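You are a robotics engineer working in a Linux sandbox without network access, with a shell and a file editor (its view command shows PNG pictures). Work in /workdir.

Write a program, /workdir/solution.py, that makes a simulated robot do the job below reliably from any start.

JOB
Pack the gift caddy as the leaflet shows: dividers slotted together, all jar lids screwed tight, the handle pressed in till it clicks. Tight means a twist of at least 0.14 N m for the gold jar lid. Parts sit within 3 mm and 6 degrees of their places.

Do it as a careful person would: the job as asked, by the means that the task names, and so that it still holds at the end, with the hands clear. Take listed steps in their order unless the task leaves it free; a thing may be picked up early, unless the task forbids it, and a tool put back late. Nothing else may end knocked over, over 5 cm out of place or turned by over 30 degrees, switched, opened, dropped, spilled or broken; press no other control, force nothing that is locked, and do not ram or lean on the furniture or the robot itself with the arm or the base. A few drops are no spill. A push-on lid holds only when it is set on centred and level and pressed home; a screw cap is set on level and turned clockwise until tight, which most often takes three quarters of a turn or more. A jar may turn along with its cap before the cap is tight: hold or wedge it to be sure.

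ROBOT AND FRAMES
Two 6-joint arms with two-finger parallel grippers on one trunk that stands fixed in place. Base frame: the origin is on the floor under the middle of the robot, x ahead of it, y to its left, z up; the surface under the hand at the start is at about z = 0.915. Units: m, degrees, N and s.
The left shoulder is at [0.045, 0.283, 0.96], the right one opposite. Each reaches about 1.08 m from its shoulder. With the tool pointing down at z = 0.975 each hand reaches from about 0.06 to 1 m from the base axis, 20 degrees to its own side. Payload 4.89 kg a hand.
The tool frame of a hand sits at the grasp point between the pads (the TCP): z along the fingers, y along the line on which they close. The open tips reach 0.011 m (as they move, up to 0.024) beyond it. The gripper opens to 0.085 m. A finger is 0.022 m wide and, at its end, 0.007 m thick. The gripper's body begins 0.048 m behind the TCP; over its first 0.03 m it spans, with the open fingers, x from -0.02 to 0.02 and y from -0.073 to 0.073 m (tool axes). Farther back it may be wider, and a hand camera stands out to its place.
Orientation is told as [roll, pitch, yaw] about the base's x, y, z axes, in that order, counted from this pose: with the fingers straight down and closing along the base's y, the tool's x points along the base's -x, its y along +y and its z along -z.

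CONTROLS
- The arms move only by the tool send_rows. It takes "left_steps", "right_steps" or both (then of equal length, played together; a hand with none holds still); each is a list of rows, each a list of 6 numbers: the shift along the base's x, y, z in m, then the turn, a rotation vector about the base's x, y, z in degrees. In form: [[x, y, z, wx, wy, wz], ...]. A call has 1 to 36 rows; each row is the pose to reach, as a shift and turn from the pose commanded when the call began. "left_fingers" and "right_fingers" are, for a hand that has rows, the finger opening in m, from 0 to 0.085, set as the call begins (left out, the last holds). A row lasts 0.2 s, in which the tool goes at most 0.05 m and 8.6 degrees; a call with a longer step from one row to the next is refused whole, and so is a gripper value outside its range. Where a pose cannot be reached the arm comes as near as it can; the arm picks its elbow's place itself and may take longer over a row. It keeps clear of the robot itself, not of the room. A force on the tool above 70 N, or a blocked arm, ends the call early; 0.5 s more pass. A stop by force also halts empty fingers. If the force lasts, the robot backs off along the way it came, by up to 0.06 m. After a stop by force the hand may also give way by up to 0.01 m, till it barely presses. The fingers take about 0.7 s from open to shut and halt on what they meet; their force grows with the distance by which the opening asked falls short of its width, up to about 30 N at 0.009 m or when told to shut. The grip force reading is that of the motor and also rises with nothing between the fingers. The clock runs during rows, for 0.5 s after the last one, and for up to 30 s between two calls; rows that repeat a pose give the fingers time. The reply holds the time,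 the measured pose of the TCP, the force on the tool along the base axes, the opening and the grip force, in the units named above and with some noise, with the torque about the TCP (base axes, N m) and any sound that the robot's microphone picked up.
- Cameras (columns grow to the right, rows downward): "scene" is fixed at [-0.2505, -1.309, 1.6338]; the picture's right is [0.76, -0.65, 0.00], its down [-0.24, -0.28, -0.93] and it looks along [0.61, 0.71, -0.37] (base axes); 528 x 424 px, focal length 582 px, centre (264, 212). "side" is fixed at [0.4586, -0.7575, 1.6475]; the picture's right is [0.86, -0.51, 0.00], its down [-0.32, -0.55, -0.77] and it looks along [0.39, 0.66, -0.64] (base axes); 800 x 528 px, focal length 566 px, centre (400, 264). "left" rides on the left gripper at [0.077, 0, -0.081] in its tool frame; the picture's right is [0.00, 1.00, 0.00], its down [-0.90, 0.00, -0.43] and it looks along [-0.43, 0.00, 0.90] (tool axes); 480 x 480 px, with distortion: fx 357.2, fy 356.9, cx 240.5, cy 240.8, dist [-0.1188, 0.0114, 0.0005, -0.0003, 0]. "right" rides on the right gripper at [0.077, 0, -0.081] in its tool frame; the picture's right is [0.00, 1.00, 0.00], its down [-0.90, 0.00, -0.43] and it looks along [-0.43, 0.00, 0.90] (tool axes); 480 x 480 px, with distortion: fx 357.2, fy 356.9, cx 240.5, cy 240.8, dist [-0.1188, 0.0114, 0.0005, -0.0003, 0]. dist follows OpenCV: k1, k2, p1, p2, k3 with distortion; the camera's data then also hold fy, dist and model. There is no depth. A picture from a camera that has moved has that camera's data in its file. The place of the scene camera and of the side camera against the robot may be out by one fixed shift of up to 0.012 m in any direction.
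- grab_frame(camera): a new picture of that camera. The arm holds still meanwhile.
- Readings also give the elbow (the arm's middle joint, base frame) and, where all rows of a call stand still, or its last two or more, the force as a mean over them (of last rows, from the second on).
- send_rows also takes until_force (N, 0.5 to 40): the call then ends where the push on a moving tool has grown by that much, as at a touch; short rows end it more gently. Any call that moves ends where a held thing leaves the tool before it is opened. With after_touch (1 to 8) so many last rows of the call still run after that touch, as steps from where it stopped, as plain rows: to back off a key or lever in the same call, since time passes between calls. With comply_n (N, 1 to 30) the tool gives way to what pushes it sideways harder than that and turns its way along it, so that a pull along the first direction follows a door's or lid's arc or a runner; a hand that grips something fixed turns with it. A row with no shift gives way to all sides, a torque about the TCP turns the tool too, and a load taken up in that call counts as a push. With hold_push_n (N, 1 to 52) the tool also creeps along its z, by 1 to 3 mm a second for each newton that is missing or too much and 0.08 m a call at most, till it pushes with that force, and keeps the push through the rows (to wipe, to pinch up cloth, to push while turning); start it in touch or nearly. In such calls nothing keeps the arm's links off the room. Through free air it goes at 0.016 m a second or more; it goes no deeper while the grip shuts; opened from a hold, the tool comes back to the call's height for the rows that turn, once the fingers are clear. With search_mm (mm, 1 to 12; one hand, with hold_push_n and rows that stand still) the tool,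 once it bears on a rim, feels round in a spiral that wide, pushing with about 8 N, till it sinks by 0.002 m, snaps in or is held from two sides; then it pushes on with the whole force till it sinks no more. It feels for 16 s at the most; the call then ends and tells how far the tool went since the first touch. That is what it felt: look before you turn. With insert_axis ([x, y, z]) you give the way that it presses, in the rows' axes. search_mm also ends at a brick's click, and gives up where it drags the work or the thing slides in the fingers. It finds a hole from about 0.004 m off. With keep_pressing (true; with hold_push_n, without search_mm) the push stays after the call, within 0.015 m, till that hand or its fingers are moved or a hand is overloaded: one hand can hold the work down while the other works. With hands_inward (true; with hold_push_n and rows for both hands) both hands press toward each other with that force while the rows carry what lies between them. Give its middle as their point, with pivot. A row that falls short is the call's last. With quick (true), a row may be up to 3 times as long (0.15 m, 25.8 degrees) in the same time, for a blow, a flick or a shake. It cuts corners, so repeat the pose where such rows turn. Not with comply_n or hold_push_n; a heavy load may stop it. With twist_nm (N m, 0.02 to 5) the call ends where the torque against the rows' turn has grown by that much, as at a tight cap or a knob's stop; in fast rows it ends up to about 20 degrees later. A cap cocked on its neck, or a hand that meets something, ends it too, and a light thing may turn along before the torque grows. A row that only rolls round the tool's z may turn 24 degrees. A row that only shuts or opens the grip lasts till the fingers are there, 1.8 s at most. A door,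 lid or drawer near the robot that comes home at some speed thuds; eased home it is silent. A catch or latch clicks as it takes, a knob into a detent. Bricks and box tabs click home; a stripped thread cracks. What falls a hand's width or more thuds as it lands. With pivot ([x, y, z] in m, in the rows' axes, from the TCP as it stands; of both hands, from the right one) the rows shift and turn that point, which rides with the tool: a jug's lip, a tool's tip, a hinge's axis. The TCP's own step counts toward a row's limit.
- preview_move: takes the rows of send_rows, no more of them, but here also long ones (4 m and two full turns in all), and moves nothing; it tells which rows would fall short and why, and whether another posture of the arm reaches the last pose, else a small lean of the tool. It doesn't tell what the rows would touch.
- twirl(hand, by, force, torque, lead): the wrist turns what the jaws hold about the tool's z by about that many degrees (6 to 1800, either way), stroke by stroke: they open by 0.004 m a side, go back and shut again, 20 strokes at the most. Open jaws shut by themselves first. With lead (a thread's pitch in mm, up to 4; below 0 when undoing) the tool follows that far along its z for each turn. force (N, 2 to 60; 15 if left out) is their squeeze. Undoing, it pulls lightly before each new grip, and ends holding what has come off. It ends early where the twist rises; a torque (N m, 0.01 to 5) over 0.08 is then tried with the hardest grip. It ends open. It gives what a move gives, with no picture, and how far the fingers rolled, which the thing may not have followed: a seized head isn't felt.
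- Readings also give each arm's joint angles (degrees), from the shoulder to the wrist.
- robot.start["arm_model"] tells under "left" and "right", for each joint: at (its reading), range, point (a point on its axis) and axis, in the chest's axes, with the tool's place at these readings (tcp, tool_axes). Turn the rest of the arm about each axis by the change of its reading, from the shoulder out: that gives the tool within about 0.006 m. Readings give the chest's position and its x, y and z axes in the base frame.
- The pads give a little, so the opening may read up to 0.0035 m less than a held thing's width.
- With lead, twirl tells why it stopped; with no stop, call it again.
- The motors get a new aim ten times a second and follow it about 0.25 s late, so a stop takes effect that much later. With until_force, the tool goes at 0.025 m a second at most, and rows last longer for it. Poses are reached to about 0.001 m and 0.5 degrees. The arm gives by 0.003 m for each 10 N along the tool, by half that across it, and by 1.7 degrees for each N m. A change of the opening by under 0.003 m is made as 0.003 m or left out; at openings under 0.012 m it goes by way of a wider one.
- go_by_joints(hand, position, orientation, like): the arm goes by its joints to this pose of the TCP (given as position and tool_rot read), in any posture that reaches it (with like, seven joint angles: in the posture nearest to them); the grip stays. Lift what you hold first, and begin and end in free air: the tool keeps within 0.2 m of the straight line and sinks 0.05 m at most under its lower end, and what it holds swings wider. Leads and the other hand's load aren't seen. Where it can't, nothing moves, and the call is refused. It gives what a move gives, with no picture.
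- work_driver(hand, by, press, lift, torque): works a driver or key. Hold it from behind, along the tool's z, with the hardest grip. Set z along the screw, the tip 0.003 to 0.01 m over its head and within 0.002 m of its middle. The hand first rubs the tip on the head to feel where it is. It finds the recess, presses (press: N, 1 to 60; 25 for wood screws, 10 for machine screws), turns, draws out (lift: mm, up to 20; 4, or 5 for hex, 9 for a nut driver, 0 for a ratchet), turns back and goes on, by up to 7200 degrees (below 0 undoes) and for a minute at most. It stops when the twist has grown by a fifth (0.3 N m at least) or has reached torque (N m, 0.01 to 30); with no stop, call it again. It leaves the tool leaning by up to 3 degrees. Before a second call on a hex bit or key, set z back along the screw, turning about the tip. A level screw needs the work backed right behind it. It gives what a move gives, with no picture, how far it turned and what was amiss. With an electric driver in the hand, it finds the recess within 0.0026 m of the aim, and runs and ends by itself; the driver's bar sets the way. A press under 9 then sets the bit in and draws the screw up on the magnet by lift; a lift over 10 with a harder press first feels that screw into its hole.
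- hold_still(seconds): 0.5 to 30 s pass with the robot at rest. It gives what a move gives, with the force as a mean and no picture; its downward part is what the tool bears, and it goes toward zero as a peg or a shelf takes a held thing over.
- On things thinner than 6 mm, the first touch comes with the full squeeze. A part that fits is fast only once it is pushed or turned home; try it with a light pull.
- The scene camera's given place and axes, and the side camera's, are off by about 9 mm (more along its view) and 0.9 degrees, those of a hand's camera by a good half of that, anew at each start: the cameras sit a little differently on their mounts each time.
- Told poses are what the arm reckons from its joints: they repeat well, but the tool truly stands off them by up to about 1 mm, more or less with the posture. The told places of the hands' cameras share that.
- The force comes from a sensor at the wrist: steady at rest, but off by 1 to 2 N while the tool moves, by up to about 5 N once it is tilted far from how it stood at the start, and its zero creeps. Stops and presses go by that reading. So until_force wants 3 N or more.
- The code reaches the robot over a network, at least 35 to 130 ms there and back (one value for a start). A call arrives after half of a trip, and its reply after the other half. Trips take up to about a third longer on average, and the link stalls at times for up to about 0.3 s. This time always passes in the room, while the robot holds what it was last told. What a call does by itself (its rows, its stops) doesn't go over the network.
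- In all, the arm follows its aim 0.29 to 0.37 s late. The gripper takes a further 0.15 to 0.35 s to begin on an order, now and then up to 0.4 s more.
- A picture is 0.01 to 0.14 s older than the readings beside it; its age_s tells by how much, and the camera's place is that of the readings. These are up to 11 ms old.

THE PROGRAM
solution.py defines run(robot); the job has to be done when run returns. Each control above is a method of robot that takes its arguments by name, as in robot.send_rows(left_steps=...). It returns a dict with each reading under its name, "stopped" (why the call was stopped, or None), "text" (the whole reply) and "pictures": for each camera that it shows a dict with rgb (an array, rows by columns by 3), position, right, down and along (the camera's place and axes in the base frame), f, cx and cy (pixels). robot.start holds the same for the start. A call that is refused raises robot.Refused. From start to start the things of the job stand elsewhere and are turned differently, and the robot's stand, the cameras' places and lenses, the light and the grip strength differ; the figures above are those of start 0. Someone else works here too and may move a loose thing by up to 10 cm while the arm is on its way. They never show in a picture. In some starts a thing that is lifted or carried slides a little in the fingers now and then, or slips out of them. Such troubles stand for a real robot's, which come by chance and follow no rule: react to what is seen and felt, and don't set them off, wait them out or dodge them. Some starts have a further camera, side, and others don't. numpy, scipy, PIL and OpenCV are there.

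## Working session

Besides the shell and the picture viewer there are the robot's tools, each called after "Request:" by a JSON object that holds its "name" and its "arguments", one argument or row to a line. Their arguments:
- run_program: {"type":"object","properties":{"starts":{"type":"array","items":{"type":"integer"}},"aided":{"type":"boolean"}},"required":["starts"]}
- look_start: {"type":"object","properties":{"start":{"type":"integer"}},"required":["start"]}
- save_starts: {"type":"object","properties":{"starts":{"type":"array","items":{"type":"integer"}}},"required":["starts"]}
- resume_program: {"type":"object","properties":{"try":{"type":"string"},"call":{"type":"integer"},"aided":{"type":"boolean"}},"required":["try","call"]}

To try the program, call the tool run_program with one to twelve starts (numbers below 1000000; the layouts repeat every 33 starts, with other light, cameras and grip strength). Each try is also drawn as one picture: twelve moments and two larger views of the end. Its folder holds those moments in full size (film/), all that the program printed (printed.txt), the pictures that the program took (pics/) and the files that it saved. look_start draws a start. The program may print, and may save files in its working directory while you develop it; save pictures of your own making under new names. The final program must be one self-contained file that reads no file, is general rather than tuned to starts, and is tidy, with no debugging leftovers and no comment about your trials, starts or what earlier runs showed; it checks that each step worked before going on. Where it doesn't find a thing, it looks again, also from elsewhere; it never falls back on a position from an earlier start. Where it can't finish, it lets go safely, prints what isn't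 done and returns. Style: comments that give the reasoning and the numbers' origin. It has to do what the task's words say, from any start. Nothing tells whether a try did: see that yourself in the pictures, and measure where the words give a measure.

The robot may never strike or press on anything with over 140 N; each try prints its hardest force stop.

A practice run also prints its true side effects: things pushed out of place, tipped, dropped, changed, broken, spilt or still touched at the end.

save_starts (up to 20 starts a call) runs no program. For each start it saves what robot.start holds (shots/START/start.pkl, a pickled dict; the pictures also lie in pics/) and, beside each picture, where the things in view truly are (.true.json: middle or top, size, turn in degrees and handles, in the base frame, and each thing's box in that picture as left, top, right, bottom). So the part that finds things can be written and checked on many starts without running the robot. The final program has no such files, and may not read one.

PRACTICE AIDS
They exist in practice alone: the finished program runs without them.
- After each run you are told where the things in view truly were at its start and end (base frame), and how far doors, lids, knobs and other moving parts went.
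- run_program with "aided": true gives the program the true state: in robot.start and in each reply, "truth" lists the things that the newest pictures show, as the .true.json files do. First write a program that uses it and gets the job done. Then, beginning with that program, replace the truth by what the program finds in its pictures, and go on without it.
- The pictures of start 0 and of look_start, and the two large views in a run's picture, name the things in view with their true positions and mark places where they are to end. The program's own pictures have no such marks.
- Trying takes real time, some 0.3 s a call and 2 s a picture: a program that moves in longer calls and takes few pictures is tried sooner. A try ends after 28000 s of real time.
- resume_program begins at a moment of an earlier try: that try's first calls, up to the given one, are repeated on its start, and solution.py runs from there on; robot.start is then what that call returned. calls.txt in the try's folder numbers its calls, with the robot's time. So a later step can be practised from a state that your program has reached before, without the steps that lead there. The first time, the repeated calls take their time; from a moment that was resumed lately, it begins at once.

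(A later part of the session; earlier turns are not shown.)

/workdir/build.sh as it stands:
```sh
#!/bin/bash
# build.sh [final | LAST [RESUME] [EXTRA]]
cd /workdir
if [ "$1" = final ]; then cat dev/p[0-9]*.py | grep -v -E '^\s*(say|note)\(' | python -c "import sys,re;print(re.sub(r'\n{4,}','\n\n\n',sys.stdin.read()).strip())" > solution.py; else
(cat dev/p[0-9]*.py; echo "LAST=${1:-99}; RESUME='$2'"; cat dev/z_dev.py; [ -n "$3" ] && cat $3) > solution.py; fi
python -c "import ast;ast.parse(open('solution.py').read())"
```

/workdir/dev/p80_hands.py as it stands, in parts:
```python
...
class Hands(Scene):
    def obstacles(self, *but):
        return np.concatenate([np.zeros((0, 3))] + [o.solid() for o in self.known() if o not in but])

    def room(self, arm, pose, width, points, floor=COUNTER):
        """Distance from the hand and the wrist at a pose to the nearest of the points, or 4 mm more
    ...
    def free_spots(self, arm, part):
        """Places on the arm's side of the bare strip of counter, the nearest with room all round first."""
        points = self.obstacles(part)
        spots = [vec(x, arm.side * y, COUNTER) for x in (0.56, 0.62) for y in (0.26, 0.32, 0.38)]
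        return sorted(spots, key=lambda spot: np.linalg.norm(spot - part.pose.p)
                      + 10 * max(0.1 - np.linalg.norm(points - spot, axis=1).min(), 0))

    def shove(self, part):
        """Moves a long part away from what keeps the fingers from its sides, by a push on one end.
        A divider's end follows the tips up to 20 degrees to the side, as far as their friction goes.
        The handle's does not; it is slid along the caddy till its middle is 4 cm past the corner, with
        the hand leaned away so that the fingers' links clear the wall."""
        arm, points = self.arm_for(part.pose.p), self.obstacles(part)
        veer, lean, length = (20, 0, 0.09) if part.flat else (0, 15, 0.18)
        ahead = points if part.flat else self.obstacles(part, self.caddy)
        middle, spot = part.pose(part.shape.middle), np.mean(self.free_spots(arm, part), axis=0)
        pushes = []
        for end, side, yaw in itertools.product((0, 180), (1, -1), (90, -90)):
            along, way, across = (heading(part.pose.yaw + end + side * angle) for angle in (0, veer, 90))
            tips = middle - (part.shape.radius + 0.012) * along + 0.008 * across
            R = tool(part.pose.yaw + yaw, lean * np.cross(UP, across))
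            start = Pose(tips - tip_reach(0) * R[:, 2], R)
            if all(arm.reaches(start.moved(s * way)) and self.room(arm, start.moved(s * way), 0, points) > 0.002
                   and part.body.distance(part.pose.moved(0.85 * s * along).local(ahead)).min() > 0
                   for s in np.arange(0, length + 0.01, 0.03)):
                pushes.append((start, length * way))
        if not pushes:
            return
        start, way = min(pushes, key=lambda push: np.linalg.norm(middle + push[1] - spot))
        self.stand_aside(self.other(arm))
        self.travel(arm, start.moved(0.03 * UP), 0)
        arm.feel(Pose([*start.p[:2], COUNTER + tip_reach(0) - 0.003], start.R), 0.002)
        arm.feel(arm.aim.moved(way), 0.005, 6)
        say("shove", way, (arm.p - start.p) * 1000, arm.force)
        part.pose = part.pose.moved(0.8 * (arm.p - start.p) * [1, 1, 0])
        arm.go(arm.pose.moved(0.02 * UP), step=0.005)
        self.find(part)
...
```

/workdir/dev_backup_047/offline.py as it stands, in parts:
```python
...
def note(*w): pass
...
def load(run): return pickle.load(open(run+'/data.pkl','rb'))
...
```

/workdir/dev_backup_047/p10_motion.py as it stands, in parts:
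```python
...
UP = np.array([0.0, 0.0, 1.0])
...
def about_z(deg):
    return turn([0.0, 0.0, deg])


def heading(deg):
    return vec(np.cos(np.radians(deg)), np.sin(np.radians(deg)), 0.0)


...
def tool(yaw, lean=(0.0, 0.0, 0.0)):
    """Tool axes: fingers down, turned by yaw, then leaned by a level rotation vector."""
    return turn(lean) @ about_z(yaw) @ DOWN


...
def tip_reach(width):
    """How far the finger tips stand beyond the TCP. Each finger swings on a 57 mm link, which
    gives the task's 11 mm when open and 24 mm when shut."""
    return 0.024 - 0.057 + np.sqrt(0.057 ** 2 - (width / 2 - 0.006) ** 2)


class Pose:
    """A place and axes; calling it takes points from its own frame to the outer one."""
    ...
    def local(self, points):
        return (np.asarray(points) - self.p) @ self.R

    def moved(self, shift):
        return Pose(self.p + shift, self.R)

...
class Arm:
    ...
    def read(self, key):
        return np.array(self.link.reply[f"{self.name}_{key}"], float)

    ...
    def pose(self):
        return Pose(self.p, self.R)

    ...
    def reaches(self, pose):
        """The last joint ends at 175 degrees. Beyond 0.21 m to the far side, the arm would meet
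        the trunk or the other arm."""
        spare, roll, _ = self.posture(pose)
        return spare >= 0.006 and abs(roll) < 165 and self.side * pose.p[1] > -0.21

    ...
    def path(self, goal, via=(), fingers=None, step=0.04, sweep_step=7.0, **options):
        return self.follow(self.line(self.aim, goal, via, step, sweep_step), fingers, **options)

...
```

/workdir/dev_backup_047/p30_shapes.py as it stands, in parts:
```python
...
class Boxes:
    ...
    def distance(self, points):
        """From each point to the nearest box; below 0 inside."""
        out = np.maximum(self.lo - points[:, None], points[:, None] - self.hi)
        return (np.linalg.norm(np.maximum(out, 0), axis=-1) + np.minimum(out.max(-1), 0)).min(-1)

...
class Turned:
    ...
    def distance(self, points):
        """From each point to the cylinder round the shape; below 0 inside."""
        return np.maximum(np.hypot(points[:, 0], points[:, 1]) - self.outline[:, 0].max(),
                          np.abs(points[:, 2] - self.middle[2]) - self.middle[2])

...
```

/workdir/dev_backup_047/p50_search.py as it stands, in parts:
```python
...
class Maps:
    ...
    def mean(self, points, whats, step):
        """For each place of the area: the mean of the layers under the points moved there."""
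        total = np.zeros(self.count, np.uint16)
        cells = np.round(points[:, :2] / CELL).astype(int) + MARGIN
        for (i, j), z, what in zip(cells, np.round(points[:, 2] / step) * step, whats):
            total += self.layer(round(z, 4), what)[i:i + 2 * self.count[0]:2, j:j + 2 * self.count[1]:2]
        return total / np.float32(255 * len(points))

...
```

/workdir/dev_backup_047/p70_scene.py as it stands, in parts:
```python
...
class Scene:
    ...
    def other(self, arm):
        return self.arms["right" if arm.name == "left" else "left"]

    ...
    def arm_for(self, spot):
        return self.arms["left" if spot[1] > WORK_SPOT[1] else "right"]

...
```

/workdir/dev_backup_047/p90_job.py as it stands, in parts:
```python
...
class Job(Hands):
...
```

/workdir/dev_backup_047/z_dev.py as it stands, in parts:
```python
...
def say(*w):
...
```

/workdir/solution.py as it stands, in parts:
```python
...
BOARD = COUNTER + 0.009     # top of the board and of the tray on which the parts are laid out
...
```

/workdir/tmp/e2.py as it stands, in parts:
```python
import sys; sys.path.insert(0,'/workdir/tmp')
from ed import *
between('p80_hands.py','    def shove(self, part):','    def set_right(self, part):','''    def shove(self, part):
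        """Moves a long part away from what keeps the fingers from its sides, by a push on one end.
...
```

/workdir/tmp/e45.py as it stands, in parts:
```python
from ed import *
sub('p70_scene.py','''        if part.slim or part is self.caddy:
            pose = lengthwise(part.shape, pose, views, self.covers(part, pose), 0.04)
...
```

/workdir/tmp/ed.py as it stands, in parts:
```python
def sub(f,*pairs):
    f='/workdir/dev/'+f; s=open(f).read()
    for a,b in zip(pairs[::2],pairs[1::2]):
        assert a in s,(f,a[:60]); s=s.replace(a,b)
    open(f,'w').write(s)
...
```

```bash
cd /workdir; cat > tmp/t5.py <<'EOF'
import pickle,re,sys,glob
src=''.join(open(f).read() for f in sorted(glob.glob('/workdir/dev/p[0-9]*.py')))
exec(src+"\ndef say(*a): pass\ndef note(*a,**k): pass\n")
np.set_printoptions(precision=4,suppress=True)
S=pickle.load(open('/workdir/runs/050_start1024/s2.pkl','rb'))
class R: start={**S['reply'],'arm_model':S['model'],'chest position':S['chest']}
job=Job(R)
for p,d in zip([job.caddy,*job.parts],S['parts']):
    for k,v in d.items(): setattr(p,k,Pose(*v) if k=='pose' and v is not None else v)
job.caddy.pose=Pose([0.583,0.0316,0.9151],about_z(89.7)); part=job.parts[-1]; part.pose=Pose([0.6604,0.0116,0.915],about_z(90.2))
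self=job
arm, points = self.arm_for(part.pose.p), self.obstacles(part)
veer, lean, length = 0,15,0.18
ahead=self.obstacles(part,self.caddy); middle=part.pose(part.shape.middle)
for end, side, yaw in itertools.product((0, 180), (1, -1), (90, -90)):
    along, way, across = (heading(part.pose.yaw + end + side * angle) for angle in (0, veer, 90))
    tips = middle - (part.shape.radius + 0.012) * along + 0.008 * across
    Rr = tool(part.pose.yaw + yaw, lean * np.cross(UP, across))
    start = Pose(tips - tip_reach(0) * Rr[:, 2], Rr)
    ss=np.arange(0, length + 0.01, 0.03)
    print(end,side,yaw,[int(arm.reaches(start.moved(s*way))) for s in ss],np.array([self.room(arm, start.moved(s * way), 0, points) for s in ss])*1000,min(part.body.distance(part.pose.moved(0.85 * s * along).local(ahead)).min() for s in ss))
EOF
python tmp/t5.py; sed -n '/^class Boxes/,/^class /p' dev/p30_shapes.py | head -60; grep -n -A12 '^CADDY' dev/p30_shapes.py
```

```text
0 1 90 [0, 1, 1, 1, 1, 1, 1] [ -6.8603 -25.384  -25.384   -5.1272  -5.2762  -4.6085  -5.7949] 0.09870420926822406
0 1 -90 [1, 1, 1, 1, 1, 1, 1] [ -6.8603 -25.384  -25.384   -5.1272  -5.2762  -4.6085  -5.7949] 0.09870420926822406
0 -1 90 [0, 0, 1, 1, 1, 1, 1] [8.653  8.653  8.653  8.5348 8.2618 8.0517 7.7757] 0.09870420926822406
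0 -1 -90 [1, 1, 1, 1, 1, 1, 1] [ 8.653  -2.4485 -2.4485  8.5348  8.2618  8.0517  7.7757] 0.09870420926822406
180 1 90 [0, 1, 1, 1, 1, 1, 1] [6.7926 7.0168 7.2927 7.5687 7.8447 8.0871 8.3278] 0.06489453129676519
180 1 -90 [0, 1, 1, 1, 1, 1, 1] [-4.4867 -1.3285  7.2927  7.5687  7.8447  8.0871  8.3278] 0.06489453129676519
180 -1 90 [1, 1, 1, 1, 1, 1, 1] [-27.4808 -21.3285  -4.3622  -5.2631  -5.1403  -4.7444  -5.6591] 0.06489453129676519
180 -1 -90 [1, 1, 1, 1, 1, 1, 1] [-27.4808 -21.3285  -4.3622  -5.2631  -5.1403  -4.7444  -5.6591] 0.06489453129676519
class Boxes:
    """A shape made of boxes, each given as (x0, x1, y0, y1, z0, z1) in mm."""

    def __init__(self, boxes, spacing=0.004):
        boxes = np.array(boxes, float) / 1000
        self.lo, self.hi = boxes[:, 0::2], boxes[:, 1::2]
        self.height = self.hi[:, 2].max()
        self.middle = (self.lo.min(0) + self.hi.max(0)) / 2
        self.radius = np.linalg.norm(self.hi.max(0) - self.middle)
        points, tangents, faces = [], [], []
        eye = np.eye(3)
        for lo, hi in zip(self.lo, self.hi):
            mid, half = (lo + hi) / 2, (hi - lo) / 2
            ticks = [(np.arange(n) + 0.5) / n * 2 - 1 for n in np.ceil(2 * half / spacing).astype(int)]
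            for k in range(3):
                i, j = (k + 1) % 3, (k + 2) % 3
                for a in (-1, 1):
                    for b in (-1, 1):
                        line = mid + half * (a * eye[i] + b * eye[j] + ticks[k][:, None] * eye[k])
                        # Where another box touches, the edge is no outer edge of the whole.
                        line = line[~self.inside(line + 1e-4 * (a * eye[i] - b * eye[j]))
                                    & ~self.inside(line - 1e-4 * (a * eye[i] - b * eye[j]))]
                        points.append(line)
                        tangents.append(np.tile(eye[k], (len(line), 1)))
                    u, v = [g.reshape(-1, 1) for g in np.meshgrid(ticks[i][::2], ticks[j][::2])]
                    faces.append(mid + half * (a * eye[k] + u * eye[i] + v * eye[j]))
        self.points, self.tangents = np.concatenate(points), np.concatenate(tangents)
        self.faces = np.concatenate(faces)
        self.hull = np.array([corner for box in boxes for corner in itertools.product(*box.reshape(3, 2))])

    def inside(self, points):
        return ((points[..., None, :] > self.lo) & (points[..., None, :] < self.hi)).all(-1).any(-1)

    def distance(self, points):
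        """From each point to the nearest box; below 0 inside."""
        out = np.maximum(self.lo - points[:, None], points[:, None] - self.hi)
        return (np.linalg.norm(np.maximum(out, 0), axis=-1) + np.minimum(out.max(-1), 0)).min(-1)

    def hides(self, points, eye):
        """Whether the shape lies between each point and the eye (slab test)."""
        ray = (eye - points)[:, None] + 1e-12
        t0, t1 = (self.lo + 5e-5 - points[:, None]) / ray, (self.hi - 5e-5 - points[:, None]) / ray
        enter, leave = np.minimum(t0, t1).max(-1), np.maximum(t0, t1).min(-1)
        return ((enter < leave) & (leave > 0) & (enter < 1)).any(-1)

    def edges(self, eye):
        shown = ~self.hides(self.points, eye)
        return self.points[shown], self.tangents[shown]


class Turned:
143:CADDY = Boxes(mirrored((-128.6, 128.6, -66.8, 66.8, 0, 8),            # floor
144-                       (-128.6, 128.6, 60.2, 66.8, 8, 50.3),          # long walls
145-                       (120.15, 128.6, -60.2, 60.2, 8, 50.3),         # end walls
146-                       (120.15, 128.6, -16, 16, 50.3, 117.2),         # uprights
147-                       (120.15, 128.6, 6.4, 16, 117.2, 134.6)))       # their forks
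148-LONG = Boxes(mirrored((-119, 119, -1.5, 1.5, 0, 21), (1.9, 58.1, -1.5, 1.5, 21, 42),
149-                      (61.9, 119, -1.5, 1.5, 21, 42)), 0.003)
150-SHORT = Boxes(mirrored((-59, 59, -1.5, 1.5, 21, 41.8), (2, 59, -1.5, 1.5, 0, 21)), 0.003)
151-HANDLE = Boxes(mirrored((-130.2, 130.2, -5.8, 5.8, 0.5, 14), (130.2, 134, -10.3, 10.3, 0, 15)), 0.003)
152-TIN = Boxes([(-22, 22, -22, 22, 0, 63.3), (-23, 23, -23, 23, 63.3, 74.5)], 0.003)
153-# A jar's clear neck (39.5 mm across, up to 66 mm) hardly shows; the jam inside it does.
154-JAR = Turned([(21.4, 0), (23.4, 3), (23.4, 47.7), (19.75, 53.4), (17.3, 53.5), (17.3, 59)], (3, 5))
155-JAR_GLASS = Turned([(23.5, 0), (23.5, 50), (19.75, 54.4), (19.75, 66)], (3,))
```

```bash
cd /workdir; python - <<'EOF'
import sys; sys.path.insert(0,'/workdir/tmp')
from ed import *
sub('p80_hands.py',
"        arm, points = self.arm_for(part.pose.p), self.obstacles(part)\n        veer","        nearer, points = self.arm_for(part.pose.p), self.obstacles(part)\n        veer",
"np.mean(self.free_spots(arm, part), axis=0)","np.mean(self.free_spots(nearer, part), axis=0)",
"        for end, side, yaw in itertools.product((0, 180), (1, -1), (90, -90)):","        for arm, end, side, yaw in itertools.product((nearer, self.other(nearer)), (0, 180), (1, -1), (90, -90)):",
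"pushes.append((start, length * way))","pushes.append((arm, start, length * way))",
"        start, way = min(pushes, key=lambda push: np.linalg.norm(middle + push[1] - spot))","        arm, start, way = min(pushes, key=lambda push: np.linalg.norm(middle + push[2] - spot))")
EOF
sed -i 's/^arm, points = self.arm_for(part.pose.p), self.obstacles(part)/arm, points = self.arms["left"], self.obstacles(part)/' tmp/t5.py; python tmp/t5.py; sed -n '/def shove/,/def set_right/p' dev/p80_hands.py
```

```text
0 1 90 [1, 1, 1, 1, 1, 1, 1] [ -6.8603 -25.384  -25.384   -5.1272  -5.2762  -4.6085  -5.7949] 0.09870420926822406
0 1 -90 [1, 1, 1, 1, 1, 1, 1] [ -6.8603 -25.384  -25.384   -5.1272  -5.2762  -4.6085  -5.7949] 0.09870420926822406
0 -1 90 [1, 1, 1, 1, 1, 1, 1] [8.653  8.653  8.653  8.5348 8.2618 8.0517 7.7757] 0.09870420926822406
0 -1 -90 [1, 1, 1, 1, 1, 1, 1] [ 8.653  -2.4485 -2.4485  8.5348  8.2618  8.0517  7.7757] 0.09870420926822406
180 1 90 [0, 0, 0, 1, 1, 1, 1] [6.7926 7.0168 7.2927 7.5687 7.8447 8.0871 8.3278] 0.06489453129676519
180 1 -90 [1, 1, 1, 1, 1, 1, 1] [-4.4867 -1.3285  7.2927  7.5687  7.8447  8.0871  8.3278] 0.06489453129676519
180 -1 90 [0, 1, 1, 1, 1, 1, 1] [-27.4808 -21.3285  -4.3622  -5.2631  -5.1403  -4.7444  -5.6591] 0.06489453129676519
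180 -1 -90 [1, 1, 1, 1, 1, 1, 1] [-27.4808 -21.3285  -4.3622  -5.2631  -5.1403  -4.7444  -5.6591] 0.06489453129676519
    def shove(self, part):
        """Moves a long part away from what keeps the fingers from its sides, by a push on one end.
        A divider's end follows the tips up to 20 degrees to the side, as far as their friction goes.
        The handle's does not; it is slid along the caddy till its middle is 4 cm past the corner, with
        the hand leaned away so that the fingers' links clear the wall."""
        nearer, points = self.arm_for(part.pose.p), self.obstacles(part)
        veer, lean, length = (20, 0, 0.09) if part.flat else (0, 15, 0.18)
        ahead = points if part.flat else self.obstacles(part, self.caddy)
        middle, spot = part.pose(part.shape.middle), np.mean(self.free_spots(nearer, part), axis=0)
        pushes = []
        for arm, end, side, yaw in itertools.product((nearer, self.other(nearer)), (0, 180), (1, -1), (90, -90)):
            along, way, across = (heading(part.pose.yaw + end + side * angle) for angle in (0, veer, 90))
            tips = middle - (part.shape.radius + 0.012) * along + 0.008 * across
            R = tool(part.pose.yaw + yaw, lean * np.cross(UP, across))
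            start = Pose(tips - tip_reach(0) * R[:, 2], R)
            if all(arm.reaches(start.moved(s * way)) and self.room(arm, start.moved(s * way), 0, points) > 0.002
                   and part.body.distance(part.pose.moved(0.85 * s * along).local(ahead)).min() > 0
                   for s in np.arange(0, length + 0.01, 0.03)):
                pushes.append((arm, start, length * way))
        if not pushes:
            return
        arm, start, way = min(pushes, key=lambda push: np.linalg.norm(middle + push[2] - spot))
        self.stand_aside(self.other(arm))
        self.travel(arm, start.moved(0.03 * UP), 0)
        arm.feel(Pose([*start.p[:2], COUNTER + tip_reach(0) - 0.003], start.R), 0.002)
        arm.feel(arm.aim.moved(way), 0.005, 6)
        say("shove", way, (arm.p - start.p) * 1000, arm.force)
        part.pose = part.pose.moved(0.8 * (arm.p - start.p) * [1, 1, 0])
        arm.go(arm.pose.moved(0.02 * UP), step=0.005)
        self.find(part)
        # A divider's far end is no freer than before.
        part.blocked = [part.pose(part.shape.middle) + 0.6 * way + 0.1 * UP] if part.flat else []

    def set_right(self, part):
```

```bash
cd /workdir; ./build.sh final; python tmp/lint.py; python -m pyflakes solution.py 2>&1 | head; wc -l solution.py; awk 'length>120' solution.py; grep -n -i -E 'run [0-9]|start [0-9]|trial|earlier|debug|say\(|note\(|truth|open\(' solution.py; cp solution.py tmp/final_051.py; cp -r dev dev_backup_051
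```

```text
unused top run
1306 121 propped = (hull[:, 2].min() < COUNTER + 0.003 and hull[:, 2]
python3.13: No module named pyflakes
2030 solution.py
            propped = (hull[:, 2].min() < COUNTER + 0.003 and hull[:, 2].max() < BOARD + 0.012      # by the board's edge
```

```bash
cd /workdir; python - <<'EOF'
import sys; sys.path.insert(0,'/workdir/tmp')
from ed import *
sub('p70_scene.py',"hull[:, 2].max() < BOARD + 0.012      # by the board's edge","hull[:, 2].max() < BOARD + 0.012    # by the board's edge")
EOF
./build.sh final; python tmp/lint.py; cp solution.py tmp/final_051.py; rm -r dev_backup_051; cp -r dev dev_backup_051
```

```text
unused top run
```

Request:
{"name": "run_program", "arguments": {
  "starts": [186,187,188,189,190,191,192,193,194,195,196,197]
}}

```text
start 186: the program ran to its end; ended at 1643 s after 708 calls; force stops 0; side effects: none; picture: runs/051_start186/film.png
truly, at the start (base frame, m): pine gift caddy middle [0.776, 0.077, 0.983], turned 35.0 degrees; long card divider middle [0.907, 0.476, 0.945], turned -95.0 degrees; short card divider middle [0.853, 0.551, 0.945], turned -95.0 degrees; short card divider middle [0.798, 0.555, 0.945], turned -95.0 degrees; short card divider middle [0.743, 0.56, 0.945], turned -95.0 degrees; strawberry jam jar middle [0.826, -0.337, 0.957], turned -93.0 degrees; apricot jam jar middle [0.833, -0.197, 0.957], turned -93.0 degrees; blueberry jam jar middle [0.823, -0.407, 0.957], turned -93.0 degrees; mint jelly jar middle [0.83, -0.267, 0.957], turned -93.0 degrees; maple syrup bottle middle [0.907, -0.236, 0.97], turned -93.0 degrees; blue tea tin middle [0.769, 0.412, 0.962], turned -95.0 degrees; teal cocoa tin middle [0.845, 0.406, 0.962], turned -95.0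 degrees; honey bottle middle [0.9, -0.376, 0.97], turned -93.0 degrees; gold jar lid middle [0.761, -0.194, 0.93], turned -93.0 degrees; gold jar lid middle [0.758, -0.264, 0.93], turned -93.0 degrees; gold jar lid middle [0.754, -0.333, 0.93], turned -93.0 degrees
truly, at the end (base frame, m): pine gift caddy middle [0.586, 0.032, 0.983], turned 90.0 degrees; long card divider middle [0.586, 0.032, 0.944], turned 90.0 degrees; short card divider middle [0.586, 0.032, 0.944], turned 179.0 degrees; short card divider middle [0.586, 0.092, 0.944], turned 180.0 degrees; short card divider middle [0.585, -0.028, 0.944], turned 180.0 degrees; strawberry jam jar middle [0.616, -0.057, 0.956], turned -69.0 degrees; apricot jam jar middle [0.617, 0.002, 0.956], turned -73.0 degrees; blueberry jam jar middle [0.616, 0.062, 0.956], turned -46.0 degrees; mint jelly jar middle [0.616, 0.122, 0.956], turned -124.0 degrees; maple syrup bottle middle [0.556, -0.059, 0.969], turned -103.0 degrees; blue tea tin middle [0.556, 0.001, 0.961], turned -180.0 degrees; teal cocoa tin middle [0.555, 0.062, 0.961], turned -90.0 degrees; honey bottle middle [0.555, 0.123, 0.969], turned -44.0 degrees; gold jar lid middle [0.617, 0.002, 0.986], turned 12.0 degrees; gold jar lid middle [0.616, 0.062, 0.986], turned 40.0 degrees; gold jar lid middle [0.616, -0.057, 0.986], turned 70.0 degrees
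The caddy is packed.

start 187: the program ran to its end; ended at 1364 s after 585 calls; force stops 0; side effects: none; picture: runs/051_start187/film.png
truly, at the start (base frame, m): pine gift caddy middle [0.726, 0.125, 0.983], turned -154.0 degrees; long card divider middle [0.894, 0.47, 0.945], turned -91.0 degrees; short card divider middle [0.835, 0.541, 0.945], turned -91.0 degrees; short card divider middle [0.78, 0.542, 0.945], turned -91.0 degrees; short card divider middle [0.725, 0.543, 0.945], turned -91.0 degrees; strawberry jam jar middle [0.848, -0.32, 0.957], turned -88.0 degrees; apricot jam jar middle [0.844, -0.181, 0.957], turned -88.0 degrees; blueberry jam jar middle [0.85, -0.39, 0.957], turned -88.0 degrees; mint jelly jar middle [0.846, -0.25, 0.957], turned -88.0 degrees; maple syrup bottle middle [0.921, -0.213, 0.97], turned -88.0 degrees; blue tea tin middle [0.761, 0.398, 0.962], turned -91.0 degrees; teal cocoa tin middle [0.837, 0.396, 0.962], turned -91.0 degrees; honey bottle middle [0.925, -0.353, 0.97], turned -88.0 degrees; gold jar lid middle [0.772, -0.183, 0.93], turned -88.0 degrees; gold jar lid middle [0.774, -0.253, 0.93], turned -88.0 degrees; gold jar lid middle [0.776, -0.323, 0.93], turned -88.0 degrees
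truly, at the end (base frame, m): pine gift caddy middle [0.586, 0.031, 0.983], turned 90.0 degrees; long card divider middle [0.586, 0.031, 0.944], turned 90.0 degrees; short card divider middle [0.586, -0.029, 0.944], turned 180.0 degrees; short card divider middle [0.586, 0.032, 0.944], turned 180.0 degrees; short card divider middle [0.587, 0.092, 0.944], turned 180.0 degrees; strawberry jam jar middle [0.615, -0.06, 0.956], turned -57.0 degrees; apricot jam jar middle [0.617, 0.001, 0.956], turned -70.0 degrees; blueberry jam jar middle [0.617, 0.06, 0.956], turned -48.0 degrees; mint jelly jar middle [0.617, 0.122, 0.956], turned -118.0 degrees; maple syrup bottle middle [0.555, -0.059, 0.969], turned -99.0 degrees; blue tea tin middle [0.556, 0.001, 0.961], turned 180.0 degrees; teal cocoa tin middle [0.557, 0.061, 0.961], turned -91.0 degrees; honey bottle middle [0.555, 0.122, 0.969], turned -49.0 degrees; gold jar lid middle [0.615, -0.06, 0.986], turned 18.0 degrees; gold jar lid middle [0.617, 0.001, 0.986], turned 13.0 degrees; gold jar lid middle [0.617, 0.122, 0.986], turned 97.0 degrees
The caddy is packed.

start 188: the program ran to its end; ended at 1573 s after 705 calls; force stops 0; side effects: none; picture: runs/051_start188/film.png
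truly, at the start (base frame, m): pine gift caddy middle [0.741, 0.144, 0.983], turned 92.0 degrees; long card divider middle [0.869, 0.512, 0.945], turned -96.0 degrees; short card divider middle [0.816, 0.588, 0.945], turned -96.0 degrees; short card divider middle [0.761, 0.593, 0.945], turned -96.0 degrees; short card divider middle [0.706, 0.599, 0.945], turned -96.0 degrees; strawberry jam jar middle [0.834, -0.316, 0.957], turned -91.0 degrees; apricot jam jar middle [0.837, -0.176, 0.957], turned -91.0 degrees; blueberry jam jar middle [0.853, -0.401, 0.957], turned 25.0 degrees; mint jelly jar middle [0.836, -0.246, 0.957], turned -91.0 degrees; maple syrup bottle middle [0.912, -0.213, 0.97], turned -91.0 degrees; blue tea tin middle [0.73, 0.451, 0.962], turned -96.0 degrees; teal cocoa tin middle [0.806, 0.443, 0.962], turned -96.0 degrees; honey bottle middle [0.922, -0.377, 0.97], turned -88.0 degrees; gold jar lid middle [0.765, -0.175, 0.93], turned -91.0 degrees; gold jar lid middle [0.764, -0.245, 0.93], turned -91.0 degrees; gold jar lid middle [0.686, -0.287, 0.921], turned 89.0 degrees
truly, at the end (base frame, m): pine gift caddy middle [0.586, 0.031, 0.983], turned 90.0 degrees; long card divider middle [0.587, 0.031, 0.944], turned 90.0 degrees; short card divider middle [0.587, 0.092, 0.944], turned 180.0 degrees; short card divider middle [0.586, 0.031, 0.944], turned 180.0 degrees; short card divider middle [0.587, -0.029, 0.944], turned 180.0 degrees; strawberry jam jar middle [0.617, -0.059, 0.956], turned -69.0 degrees; apricot jam jar middle [0.616, 0.0, 0.956], turned 8.0 degrees; blueberry jam jar middle [0.617, 0.061, 0.956], turned 65.0 degrees; mint jelly jar middle [0.617, 0.121, 0.956], turned -122.0 degrees; maple syrup bottle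 middle [0.557, -0.059, 0.969], turned -101.0 degrees; blue tea tin middle [0.556, 0.001, 0.961], turned -180.0 degrees; teal cocoa tin middle [0.557, 0.062, 0.961], turned -90.0 degrees; honey bottle middle [0.557, 0.122, 0.969], turned -41.0 degrees; gold jar lid middle [0.616, 0.0, 0.986], turned 10.0 degrees; gold jar lid middle [0.617, 0.121, 0.986], turned 96.0 degrees; gold jar lid middle [0.617, -0.059, 0.986], turned -138.0 degrees
The caddy is packed.

start 189: the program ran to its end; ended at 1416 s after 614 calls; force stops 0; side effects: none; picture: runs/051_start189/film.png
truly, at the start (base frame, m): pine gift caddy middle [0.768, 0.18, 0.983], turned -169.0 degrees; long card divider middle [0.87, 0.559, 0.945], turned -92.0 degrees; short card divider middle [0.812, 0.631, 0.945], turned -92.0 degrees; short card divider middle [0.757, 0.632, 0.945], turned -92.0 degrees; short card divider middle [0.702, 0.634, 0.945], turned -92.0 degrees; strawberry jam jar middle [0.844, -0.264, 0.957], turned -91.0 degrees; apricot jam jar middle [0.846, -0.124, 0.957], turned -91.0 degrees; blueberry jam jar middle [0.843, -0.334, 0.957], turned -91.0 degrees; mint jelly jar middle [0.845, -0.194, 0.957], turned -91.0 degrees; maple syrup bottle middle [0.921, -0.16, 0.97], turned -91.0 degrees; blue tea tin middle [0.735, 0.488, 0.962], turned -92.0 degrees; teal cocoa tin middle [0.811, 0.485, 0.962], turned -92.0 degrees; honey bottle middle [0.908, -0.361, 0.97], turned 112.0 degrees; gold jar lid middle [0.774, -0.123, 0.93], turned -91.0 degrees; gold jar lid middle [0.773, -0.193, 0.93], turned -91.0 degrees; gold jar lid middle [0.772, -0.263, 0.93], turned -91.0 degrees
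truly, at the end (base frame, m): pine gift caddy middle [0.585, 0.031, 0.983], turned 90.0 degrees; long card divider middle [0.585, 0.031, 0.944], turned 90.0 degrees; short card divider middle [0.585, 0.091, 0.944], turned 180.0 degrees; short card divider middle [0.585, 0.031, 0.944], turned 180.0 degrees; short card divider middle [0.586, -0.029, 0.944], turned -180.0 degrees; strawberry jam jar middle [0.615, -0.059, 0.956], turned -64.0 degrees; apricot jam jar middle [0.615, 0.001, 0.956], turned -73.0 degrees; blueberry jam jar middle [0.617, 0.061, 0.956], turned -63.0 degrees; mint jelly jar middle [0.616, 0.121, 0.956], turned -133.0 degrees; maple syrup bottle middle [0.555, -0.06, 0.969], turned -101.0 degrees; blue tea tin middle [0.555, 0.001, 0.961], turned -180.0 degrees; teal cocoa tin middle [0.555, 0.061, 0.961], turned -90.0 degrees; honey bottle middle [0.554, 0.121, 0.969], turned 162.0 degrees; gold jar lid middle [0.615, 0.001, 0.986], turned -66.0 degrees; gold jar lid middle [0.616, 0.121, 0.986], turned 84.0 degrees; gold jar lid middle [0.617, 0.061, 0.986], turned 11.0 degrees
The caddy is packed.

start 190: the program ran to its end; ended at 1640 s after 720 calls; force stops 0; side effects: none; picture: runs/051_start190/film.png
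truly, at the start (base frame, m): pine gift caddy middle [0.729, 0.103, 0.983], turned -130.0 degrees; long card divider middle [0.915, 0.485, 0.945], turned -91.0 degrees; short card divider middle [0.857, 0.556, 0.945], turned -91.0 degrees; short card divider middle [0.802, 0.557, 0.945], turned -91.0 degrees; short card divider middle [0.747, 0.559, 0.945], turned -91.0 degrees; strawberry jam jar middle [0.841, -0.369, 0.957], turned -91.0 degrees; apricot jam jar middle [0.845, -0.229, 0.957], turned -91.0 degrees; blueberry jam jar middle [0.839, -0.439, 0.957], turned -91.0 degrees; mint jelly jar middle [0.843, -0.299, 0.957], turned -91.0 degrees; maple syrup bottle middle [0.92, -0.266, 0.97], turned -91.0 degrees; blue tea tin middle [0.782, 0.413, 0.962], turned -91.0 degrees; teal cocoa tin middle [0.858, 0.411, 0.962], turned -91.0 degrees; honey bottle middle [0.927, -0.448, 0.97], turned -80.0 degrees; gold jar lid middle [0.773, -0.227, 0.93], turned -91.0 degrees; gold jar lid middle [0.771, -0.297, 0.93], turned -91.0 degrees; gold jar lid middle [0.769, -0.367, 0.93], turned -91.0 degrees
truly, at the end (base frame, m): pine gift caddy middle [0.586, 0.029, 0.983], turned 89.0 degrees; long card divider middle [0.585, 0.029, 0.944], turned -90.0 degrees; short card divider middle [0.585, -0.031, 0.944], turned 180.0 degrees; short card divider middle [0.586, 0.089, 0.944], turned 180.0 degrees; short card divider middle [0.586, 0.029, 0.944], turned 179.0 degrees; strawberry jam jar middle [0.615, -0.061, 0.956], turned -59.0 degrees; apricot jam jar middle [0.616, -0.002, 0.956], turned -64.0 degrees; blueberry jam jar middle [0.617, 0.058, 0.956], turned -55.0 degrees; mint jelly jar middle [0.617, 0.119, 0.956], turned -126.0 degrees; maple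 syrup bottle middle [0.554, -0.06, 0.969], turned -103.0 degrees; blue tea tin middle [0.555, -0.001, 0.961], turned 179.0 degrees; teal cocoa tin middle [0.557, 0.06, 0.961], turned -90.0 degrees; honey bottle middle [0.557, 0.12, 0.969], turned -32.0 degrees; gold jar lid middle [0.617, 0.058, 0.986], turned 40.0 degrees; gold jar lid middle [0.615, -0.061, 0.986], turned 67.0 degrees; gold jar lid middle [0.617, 0.119, 0.986], turned 102.0 degrees
The caddy is packed.

start 191: the program ran to its end; ended at 1560 s after 661 calls; force stops 0; side effects: none; picture: runs/051_start191/film.png
truly, at the start (base frame, m): pine gift caddy middle [0.79, 0.194, 0.983], turned -178.0 degrees; long card divider middle [0.875, 0.535, 0.945], turned -94.0 degrees; short card divider middle [0.819, 0.609, 0.945], turned -94.0 degrees; short card divider middle [0.764, 0.612, 0.945], turned -94.0 degrees; short card divider middle [0.709, 0.616, 0.945], turned -94.0 degrees; strawberry jam jar middle [0.839, -0.279, 0.957], turned -82.0 degrees; apricot jam jar middle [0.821, -0.14, 0.957], turned -82.0 degrees; blueberry jam jar middle [0.859, -0.382, 0.957], turned 10.0 degrees; mint jelly jar middle [0.83, -0.21, 0.957], turned -82.0 degrees; maple syrup bottle middle [0.901, -0.165, 0.97], turned -82.0 degrees; blue tea tin middle [0.738, 0.469, 0.962], turned -94.0 degrees; teal cocoa tin middle [0.814, 0.464, 0.962], turned -94.0 degrees; honey bottle middle [0.928, -0.37, 0.97], turned -156.0 degrees; gold jar lid middle [0.749, -0.15, 0.93], turned -82.0 degrees; gold jar lid middle [0.759, -0.219, 0.93], turned -82.0 degrees; gold jar lid middle [0.768, -0.288, 0.93], turned -82.0 degrees
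truly, at the end (base frame, m): pine gift caddy middle [0.587, 0.031, 0.983], turned 90.0 degrees; long card divider middle [0.587, 0.031, 0.944], turned 90.0 degrees; short card divider middle [0.587, -0.028, 0.944], turned 180.0 degrees; short card divider middle [0.587, 0.031, 0.944], turned 180.0 degrees; short card divider middle [0.587, 0.092, 0.944], turned -180.0 degrees; strawberry jam jar middle [0.618, -0.059, 0.956], turned -57.0 degrees; apricot jam jar middle [0.618, 0.001, 0.956], turned -138.0 degrees; blueberry jam jar middle [0.618, 0.061, 0.956], turned 61.0 degrees; mint jelly jar middle [0.617, 0.123, 0.956], turned -124.0 degrees; maple syrup bottle middle [0.556, -0.06, 0.969], turned -103.0 degrees; blue tea tin middle [0.556, 0.002, 0.961], turned 180.0 degrees; teal cocoa tin middle [0.556, 0.061, 0.961], turned -90.0 degrees; honey bottle middle [0.556, 0.123, 0.969], turned -107.0 degrees; gold jar lid middle [0.618, 0.001, 0.986], turned 12.0 degrees; gold jar lid middle [0.618, 0.061, 0.986], turned 46.0 degrees; gold jar lid middle [0.618, -0.059, 0.986], turned 63.0 degrees
The caddy is packed.

start 192: the program ran to its end; ended at 1422 s after 605 calls; force stops 0; side effects: none; picture: runs/051_start192/film.png
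truly, at the start (base frame, m): pine gift caddy middle [0.838, 0.076, 0.983], turned -90.0 degrees; long card divider middle [0.885, 0.387, 0.945], turned -85.0 degrees; short card divider middle [0.82, 0.452, 0.945], turned -85.0 degrees; short card divider middle [0.765, 0.447, 0.945], turned -85.0 degrees; short card divider middle [0.71, 0.443, 0.945], turned -85.0 degrees; strawberry jam jar middle [0.83, -0.443, 0.957], turned -88.0 degrees; apricot jam jar middle [0.824, -0.303, 0.957], turned -88.0 degrees; blueberry jam jar middle [0.833, -0.513, 0.957], turned -88.0 degrees; mint jelly jar middle [0.827, -0.373, 0.957], turned -88.0 degrees; maple syrup bottle middle [0.901, -0.335, 0.97], turned -88.0 degrees; blue tea tin middle [0.76, 0.301, 0.962], turned -85.0 degrees; teal cocoa tin middle [0.836, 0.307, 0.962], turned -85.0 degrees; honey bottle middle [0.907, -0.475, 0.97], turned -88.0 degrees; gold jar lid middle [0.752, -0.307, 0.93], turned -88.0 degrees; gold jar lid middle [0.755, -0.376, 0.93], turned -88.0 degrees; gold jar lid middle [0.758, -0.446, 0.93], turned -88.0 degrees
truly, at the end (base frame, m): pine gift caddy middle [0.586, 0.031, 0.983], turned 90.0 degrees; long card divider middle [0.586, 0.031, 0.944], turned 90.0 degrees; short card divider middle [0.586, 0.091, 0.944], turned -180.0 degrees; short card divider middle [0.586, 0.031, 0.944], turned -180.0 degrees; short card divider middle [0.586, -0.029, 0.944], turned 180.0 degrees; strawberry jam jar middle [0.616, -0.06, 0.956], turned -48.0 degrees; apricot jam jar middle [0.617, 0.001, 0.956], turned -55.0 degrees; blueberry jam jar middle [0.616, 0.061, 0.956], turned -26.0 degrees; mint jelly jar middle [0.617, 0.121, 0.956], turned -108.0 degrees; maple syrup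 bottle middle [0.556, -0.06, 0.969], turned -115.0 degrees; blue tea tin middle [0.556, 0.0, 0.961], turned 180.0 degrees; teal cocoa tin middle [0.555, 0.061, 0.961], turned -90.0 degrees; honey bottle middle [0.556, 0.122, 0.969], turned -37.0 degrees; gold jar lid middle [0.616, -0.06, 0.986], turned 66.0 degrees; gold jar lid middle [0.616, 0.061, 0.986], turned 69.0 degrees; gold jar lid middle [0.617, 0.121, 0.986], turned 107.0 degrees
The caddy is packed.

start 193: the program ran to its end; ended at 1594 s after 662 calls; force stops 0; side effects: none; picture: runs/051_start193/film.png
truly, at the start (base frame, m): pine gift caddy middle [0.819, 0.176, 0.983], turned -91.0 degrees; long card divider middle [0.903, 0.483, 0.945], turned -92.0 degrees; short card divider middle [0.845, 0.555, 0.945], turned -92.0 degrees; short card divider middle [0.79, 0.557, 0.945], turned -92.0 degrees; short card divider middle [0.735, 0.559, 0.945], turned -92.0 degrees; strawberry jam jar middle [0.826, -0.35, 0.957], turned -88.0 degrees; apricot jam jar middle [0.821, -0.211, 0.957], turned -88.0 degrees; blueberry jam jar middle [0.828, -0.42, 0.957], turned -88.0 degrees; mint jelly jar middle [0.824, -0.28, 0.957], turned -88.0 degrees; maple syrup bottle middle [0.898, -0.243, 0.97], turned -88.0 degrees; blue tea tin middle [0.768, 0.413, 0.962], turned -92.0 degrees; teal cocoa tin middle [0.844, 0.41, 0.962], turned -92.0 degrees; honey bottle middle [0.903, -0.383, 0.97], turned -88.0 degrees; gold jar lid middle [0.749, -0.213, 0.93], turned -88.0 degrees; gold jar lid middle [0.752, -0.283, 0.93], turned -88.0 degrees; gold jar lid middle [0.754, -0.353, 0.93], turned -88.0 degrees
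truly, at the end (base frame, m): pine gift caddy middle [0.586, 0.031, 0.983], turned 90.0 degrees; long card divider middle [0.586, 0.031, 0.944], turned -90.0 degrees; short card divider middle [0.586, 0.091, 0.944], turned 180.0 degrees; short card divider middle [0.586, 0.031, 0.944], turned 180.0 degrees; short card divider middle [0.586, -0.029, 0.944], turned 180.0 degrees; strawberry jam jar middle [0.617, -0.059, 0.956], turned -62.0 degrees; apricot jam jar middle [0.616, 0.0, 0.956], turned -69.0 degrees; blueberry jam jar middle [0.617, 0.061, 0.956], turned -47.0 degrees; mint jelly jar middle [0.617, 0.12, 0.956], turned -118.0 degrees; maple syrup bottle middle [0.555, -0.06, 0.969], turned -98.0 degrees; blue tea tin middle [0.556, 0.002, 0.961], turned 180.0 degrees; teal cocoa tin middle [0.555, 0.061, 0.961], turned -90.0 degrees; honey bottle middle [0.556, 0.121, 0.969], turned -39.0 degrees; gold jar lid middle [0.617, 0.12, 0.986], turned 85.0 degrees; gold jar lid middle [0.616, 0.0, 0.986], turned 16.0 degrees; gold jar lid middle [0.617, 0.061, 0.986], turned 56.0 degrees
The caddy is packed.

start 194: the program ran to its end; ended at 1933 s after 816 calls; force stops 0; side effects: none; picture: runs/051_start194/film.png
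truly, at the start (base frame, m): pine gift caddy middle [0.734, 0.317, 0.983], turned 160.0 degrees; long card divider middle [0.914, 0.683, 0.945], turned -91.0 degrees; short card divider middle [0.855, 0.754, 0.945], turned -91.0 degrees; short card divider middle [0.8, 0.755, 0.945], turned -91.0 degrees; short card divider middle [0.745, 0.756, 0.945], turned -91.0 degrees; strawberry jam jar middle [0.832, -0.16, 0.957], turned -90.0 degrees; apricot jam jar middle [0.832, -0.02, 0.957], turned -90.0 degrees; blueberry jam jar middle [0.832, -0.23, 0.957], turned -90.0 degrees; mint jelly jar middle [0.832, -0.09, 0.957], turned -90.0 degrees; maple syrup bottle middle [0.908, -0.055, 0.97], turned -90.0 degrees; blue tea tin middle [0.78, 0.61, 0.962], turned -91.0 degrees; teal cocoa tin middle [0.856, 0.609, 0.962], turned -91.0 degrees; honey bottle middle [0.903, -0.215, 0.97], turned 128.0 degrees; gold jar lid middle [0.76, -0.02, 0.93], turned -90.0 degrees; gold jar lid middle [0.76, -0.09, 0.93], turned -90.0 degrees; gold jar lid middle [0.76, -0.16, 0.93], turned -90.0 degrees
truly, at the end (base frame, m): pine gift caddy middle [0.586, 0.035, 0.983], turned 90.0 degrees; long card divider middle [0.586, 0.035, 0.944], turned -90.0 degrees; short card divider middle [0.586, -0.025, 0.944], turned -180.0 degrees; short card divider middle [0.586, 0.095, 0.944], turned -180.0 degrees; short card divider middle [0.585, 0.034, 0.944], turned -180.0 degrees; strawberry jam jar middle [0.616, -0.056, 0.956], turned -69.0 degrees; apricot jam jar middle [0.616, 0.006, 0.956], turned -109.0 degrees; blueberry jam jar middle [0.617, 0.065, 0.956], turned -48.0 degrees; mint jelly jar middle [0.616, 0.124, 0.956], turned -129.0 degrees; maple syrup bottle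 middle [0.555, -0.056, 0.969], turned -104.0 degrees; blue tea tin middle [0.555, 0.006, 0.961], turned 0.0 degrees; teal cocoa tin middle [0.555, 0.065, 0.961], turned -90.0 degrees; honey bottle middle [0.555, 0.125, 0.969], turned 168.0 degrees; gold jar lid middle [0.617, 0.065, 0.986], turned 26.0 degrees; gold jar lid middle [0.616, -0.056, 0.986], turned 3.0 degrees; gold jar lid middle [0.616, 0.124, 0.986], turned 83.0 degrees
The caddy is packed.

start 195: the program ran to its end; ended at 1429 s after 607 calls; force stops 0; side effects: none; picture: runs/051_start195/film.png
truly, at the start (base frame, m): pine gift caddy middle [0.726, 0.079, 0.983], turned 22.0 degrees; long card divider middle [0.903, 0.476, 0.945], turned -98.0 degrees; short card divider middle [0.853, 0.554, 0.945], turned -98.0 degrees; short card divider middle [0.799, 0.561, 0.945], turned -98.0 degrees; short card divider middle [0.744, 0.569, 0.945], turned -98.0 degrees; strawberry jam jar middle [0.839, -0.357, 0.957], turned -87.0 degrees; apricot jam jar middle [0.832, -0.217, 0.957], turned -87.0 degrees; blueberry jam jar middle [0.843, -0.427, 0.957], turned -87.0 degrees; mint jelly jar middle [0.836, -0.287, 0.957], turned -87.0 degrees; maple syrup bottle middle [0.91, -0.249, 0.97], turned -87.0 degrees; blue tea tin middle [0.761, 0.42, 0.962], turned -98.0 degrees; teal cocoa tin middle [0.837, 0.41, 0.962], turned -98.0 degrees; honey bottle middle [0.917, -0.388, 0.97], turned -87.0 degrees; gold jar lid middle [0.76, -0.221, 0.93], turned -87.0 degrees; gold jar lid middle [0.764, -0.291, 0.93], turned -87.0 degrees; gold jar lid middle [0.767, -0.361, 0.93], turned -87.0 degrees
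truly, at the end (base frame, m): pine gift caddy middle [0.585, 0.031, 0.983], turned 90.0 degrees; long card divider middle [0.585, 0.031, 0.944], turned 90.0 degrees; short card divider middle [0.586, 0.091, 0.944], turned 180.0 degrees; short card divider middle [0.585, 0.03, 0.944], turned 180.0 degrees; short card divider middle [0.585, -0.029, 0.944], turned 180.0 degrees; strawberry jam jar middle [0.616, -0.06, 0.956], turned -43.0 degrees; apricot jam jar middle [0.616, -0.001, 0.956], turned -54.0 degrees; blueberry jam jar middle [0.616, 0.061, 0.956], turned -47.0 degrees; mint jelly jar middle [0.616, 0.121, 0.956], turned -120.0 degrees; maple syrup bottle middle [0.556, -0.06, 0.969], turned -98.0 degrees; blue tea tin middle [0.555, -0.001, 0.961], turned -180.0 degrees; teal cocoa tin middle [0.555, 0.061, 0.961], turned -90.0 degrees; honey bottle middle [0.556, 0.122, 0.969], turned -38.0 degrees; gold jar lid middle [0.616, -0.001, 0.986], turned 40.0 degrees; gold jar lid middle [0.616, -0.06, 0.986], turned 81.0 degrees; gold jar lid middle [0.616, 0.061, 0.986], turned 58.0 degrees
The caddy is packed.

start 196: the program ran to its end; ended at 1493 s after 619 calls; force stops 0; side effects: none; picture: runs/051_start196/film.png
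truly, at the start (base frame, m): pine gift caddy middle [0.731, -0.025, 0.983], turned -10.0 degrees; long card divider middle [0.88, 0.367, 0.945], turned -85.0 degrees; short card divider middle [0.814, 0.431, 0.945], turned -85.0 degrees; short card divider middle [0.759, 0.427, 0.945], turned -85.0 degrees; short card divider middle [0.704, 0.422, 0.945], turned -85.0 degrees; strawberry jam jar middle [0.853, -0.43, 0.957], turned -86.0 degrees; apricot jam jar middle [0.842, -0.29, 0.957], turned -86.0 degrees; blueberry jam jar middle [0.905, -0.588, 0.938], turned 4.0 degrees; mint jelly jar middle [0.847, -0.36, 0.957], turned -86.0 degrees; maple syrup bottle middle [0.921, -0.319, 0.97], turned -86.0 degrees; blue tea tin middle [0.755, 0.281, 0.962], turned -85.0 degrees; teal cocoa tin middle [0.831, 0.287, 0.962], turned -85.0 degrees; honey bottle middle [0.931, -0.459, 0.97], turned -86.0 degrees; gold jar lid middle [0.77, -0.295, 0.93], turned -86.0 degrees; gold jar lid middle [0.776, -0.365, 0.93], turned -86.0 degrees; gold jar lid middle [0.781, -0.435, 0.93], turned -86.0 degrees
truly, at the end (base frame, m): pine gift caddy middle [0.586, 0.031, 0.983], turned 90.0 degrees; long card divider middle [0.586, 0.031, 0.944], turned 90.0 degrees; short card divider middle [0.587, 0.031, 0.944], turned 180.0 degrees; short card divider middle [0.587, 0.091, 0.944], turned 180.0 degrees; short card divider middle [0.586, -0.029, 0.944], turned 180.0 degrees; strawberry jam jar middle [0.616, -0.059, 0.956], turned -50.0 degrees; apricot jam jar middle [0.617, 0.001, 0.956], turned -56.0 degrees; blueberry jam jar middle [0.617, 0.062, 0.956], turned 57.0 degrees; mint jelly jar middle [0.617, 0.122, 0.956], turned -111.0 degrees; maple syrup bottle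 middle [0.556, -0.059, 0.969], turned -98.0 degrees; blue tea tin middle [0.556, 0.001, 0.961], turned -180.0 degrees; teal cocoa tin middle [0.556, 0.061, 0.961], turned -90.0 degrees; honey bottle middle [0.555, 0.122, 0.969], turned -36.0 degrees; gold jar lid middle [0.617, 0.001, 0.986], turned 84.0 degrees; gold jar lid middle [0.617, 0.062, 0.986], turned 63.0 degrees; gold jar lid middle [0.616, -0.059, 0.986], turned 83.0 degrees
The caddy is packed.

start 197: the program ran to its end; ended at 1463 s after 639 calls; force stops 0; side effects: none; picture: runs/051_start197/film.png
truly, at the start (base frame, m): pine gift caddy middle [0.745, 0.093, 0.983], turned -6.0 degrees; long card divider middle [0.881, 0.458, 0.945], turned -81.0 degrees; short card divider middle [0.811, 0.518, 0.945], turned -81.0 degrees; short card divider middle [0.757, 0.509, 0.945], turned -81.0 degrees; short card divider middle [0.703, 0.501, 0.945], turned -81.0 degrees; strawberry jam jar middle [0.828, -0.401, 0.957], turned -87.0 degrees; apricot jam jar middle [0.819, -0.261, 0.957], turned -87.0 degrees; blueberry jam jar middle [0.835, -0.487, 0.957], turned -135.0 degrees; mint jelly jar middle [0.823, -0.331, 0.957], turned -87.0 degrees; maple syrup bottle middle [0.897, -0.292, 0.97], turned -87.0 degrees; blue tea tin middle [0.762, 0.363, 0.962], turned -81.0 degrees; teal cocoa tin middle [0.837, 0.375, 0.962], turned -81.0 degrees; honey bottle middle [0.906, -0.432, 0.97], turned -87.0 degrees; gold jar lid middle [0.747, -0.266, 0.93], turned -87.0 degrees; gold jar lid middle [0.751, -0.336, 0.93], turned -87.0 degrees; gold jar lid middle [0.756, -0.406, 0.93], turned -87.0 degrees
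truly, at the end (base frame, m): pine gift caddy middle [0.586, 0.031, 0.983], turned 90.0 degrees; long card divider middle [0.586, 0.031, 0.944], turned 90.0 degrees; short card divider middle [0.587, 0.091, 0.944], turned 180.0 degrees; short card divider middle [0.586, 0.031, 0.944], turned 180.0 degrees; short card divider middle [0.586, -0.029, 0.944], turned 180.0 degrees; strawberry jam jar middle [0.617, -0.059, 0.956], turned -49.0 degrees; apricot jam jar middle [0.616, 0.003, 0.956], turned -56.0 degrees; blueberry jam jar middle [0.617, 0.061, 0.956], turned -90.0 degrees; mint jelly jar middle [0.616, 0.121, 0.956], turned -119.0 degrees; maple syrup bottle middle [0.556, -0.059, 0.969], turned -116.0 degrees; blue tea tin middle [0.556, 0.001, 0.961], turned 180.0 degrees; teal cocoa tin middle [0.556, 0.06, 0.961], turned -90.0 degrees; honey bottle middle [0.557, 0.122, 0.969], turned -38.0 degrees; gold jar lid middle [0.616, 0.003, 0.986], turned 18.0 degrees; gold jar lid middle [0.617, 0.061, 0.986], turned 47.0 degrees; gold jar lid middle [0.617, -0.059, 0.986], turned 67.0 degrees
The caddy is packed.
```

```bash
cd /workdir; cmp solution.py tmp/final_051.py && echo same; ls runs/051_start186 runs/051_start186/film; ls runs/051_start186/pics | tail -5; cat tmp/mont.py; python -c "
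from PIL import Image; print(Image.open('runs/051_start186/film.png').size)"
```

```text
same
runs/051_start186:
calls.txt
film
film.png
pics
printed.txt
solution.py

runs/051_start186/film:
00_0s.png
01_43s.png
02_106s.png
03_171s.png
04_265s.png
05_391s.png
06_541s.png
07_751s.png
08_985s.png
09_1220s.png
10_1428s.png
11_1643s.png
748_right.png
749_left.json
749_left.png
764_right.json
764_right.png
import sys,cv2,numpy as np
run=sys.argv[1]; cols=int(sys.argv[2]); ims=[]
for n in sys.argv[3:]:
    im=cv2.imread(f'runs/{run}/pics/{n}.png'); im=cv2.resize(im,(400,400)); cv2.putText(im,n,(4,16),0,0.55,(0,0,255),2); ims.append(im)
while len(ims)%cols: ims.append(np.zeros_like(ims[0]))
cv2.imwrite('tmp/a.png',np.vstack([np.hstack(ims[i:i+cols]) for i in range(0,len(ims),cols)]))
(1280, 1000)
```

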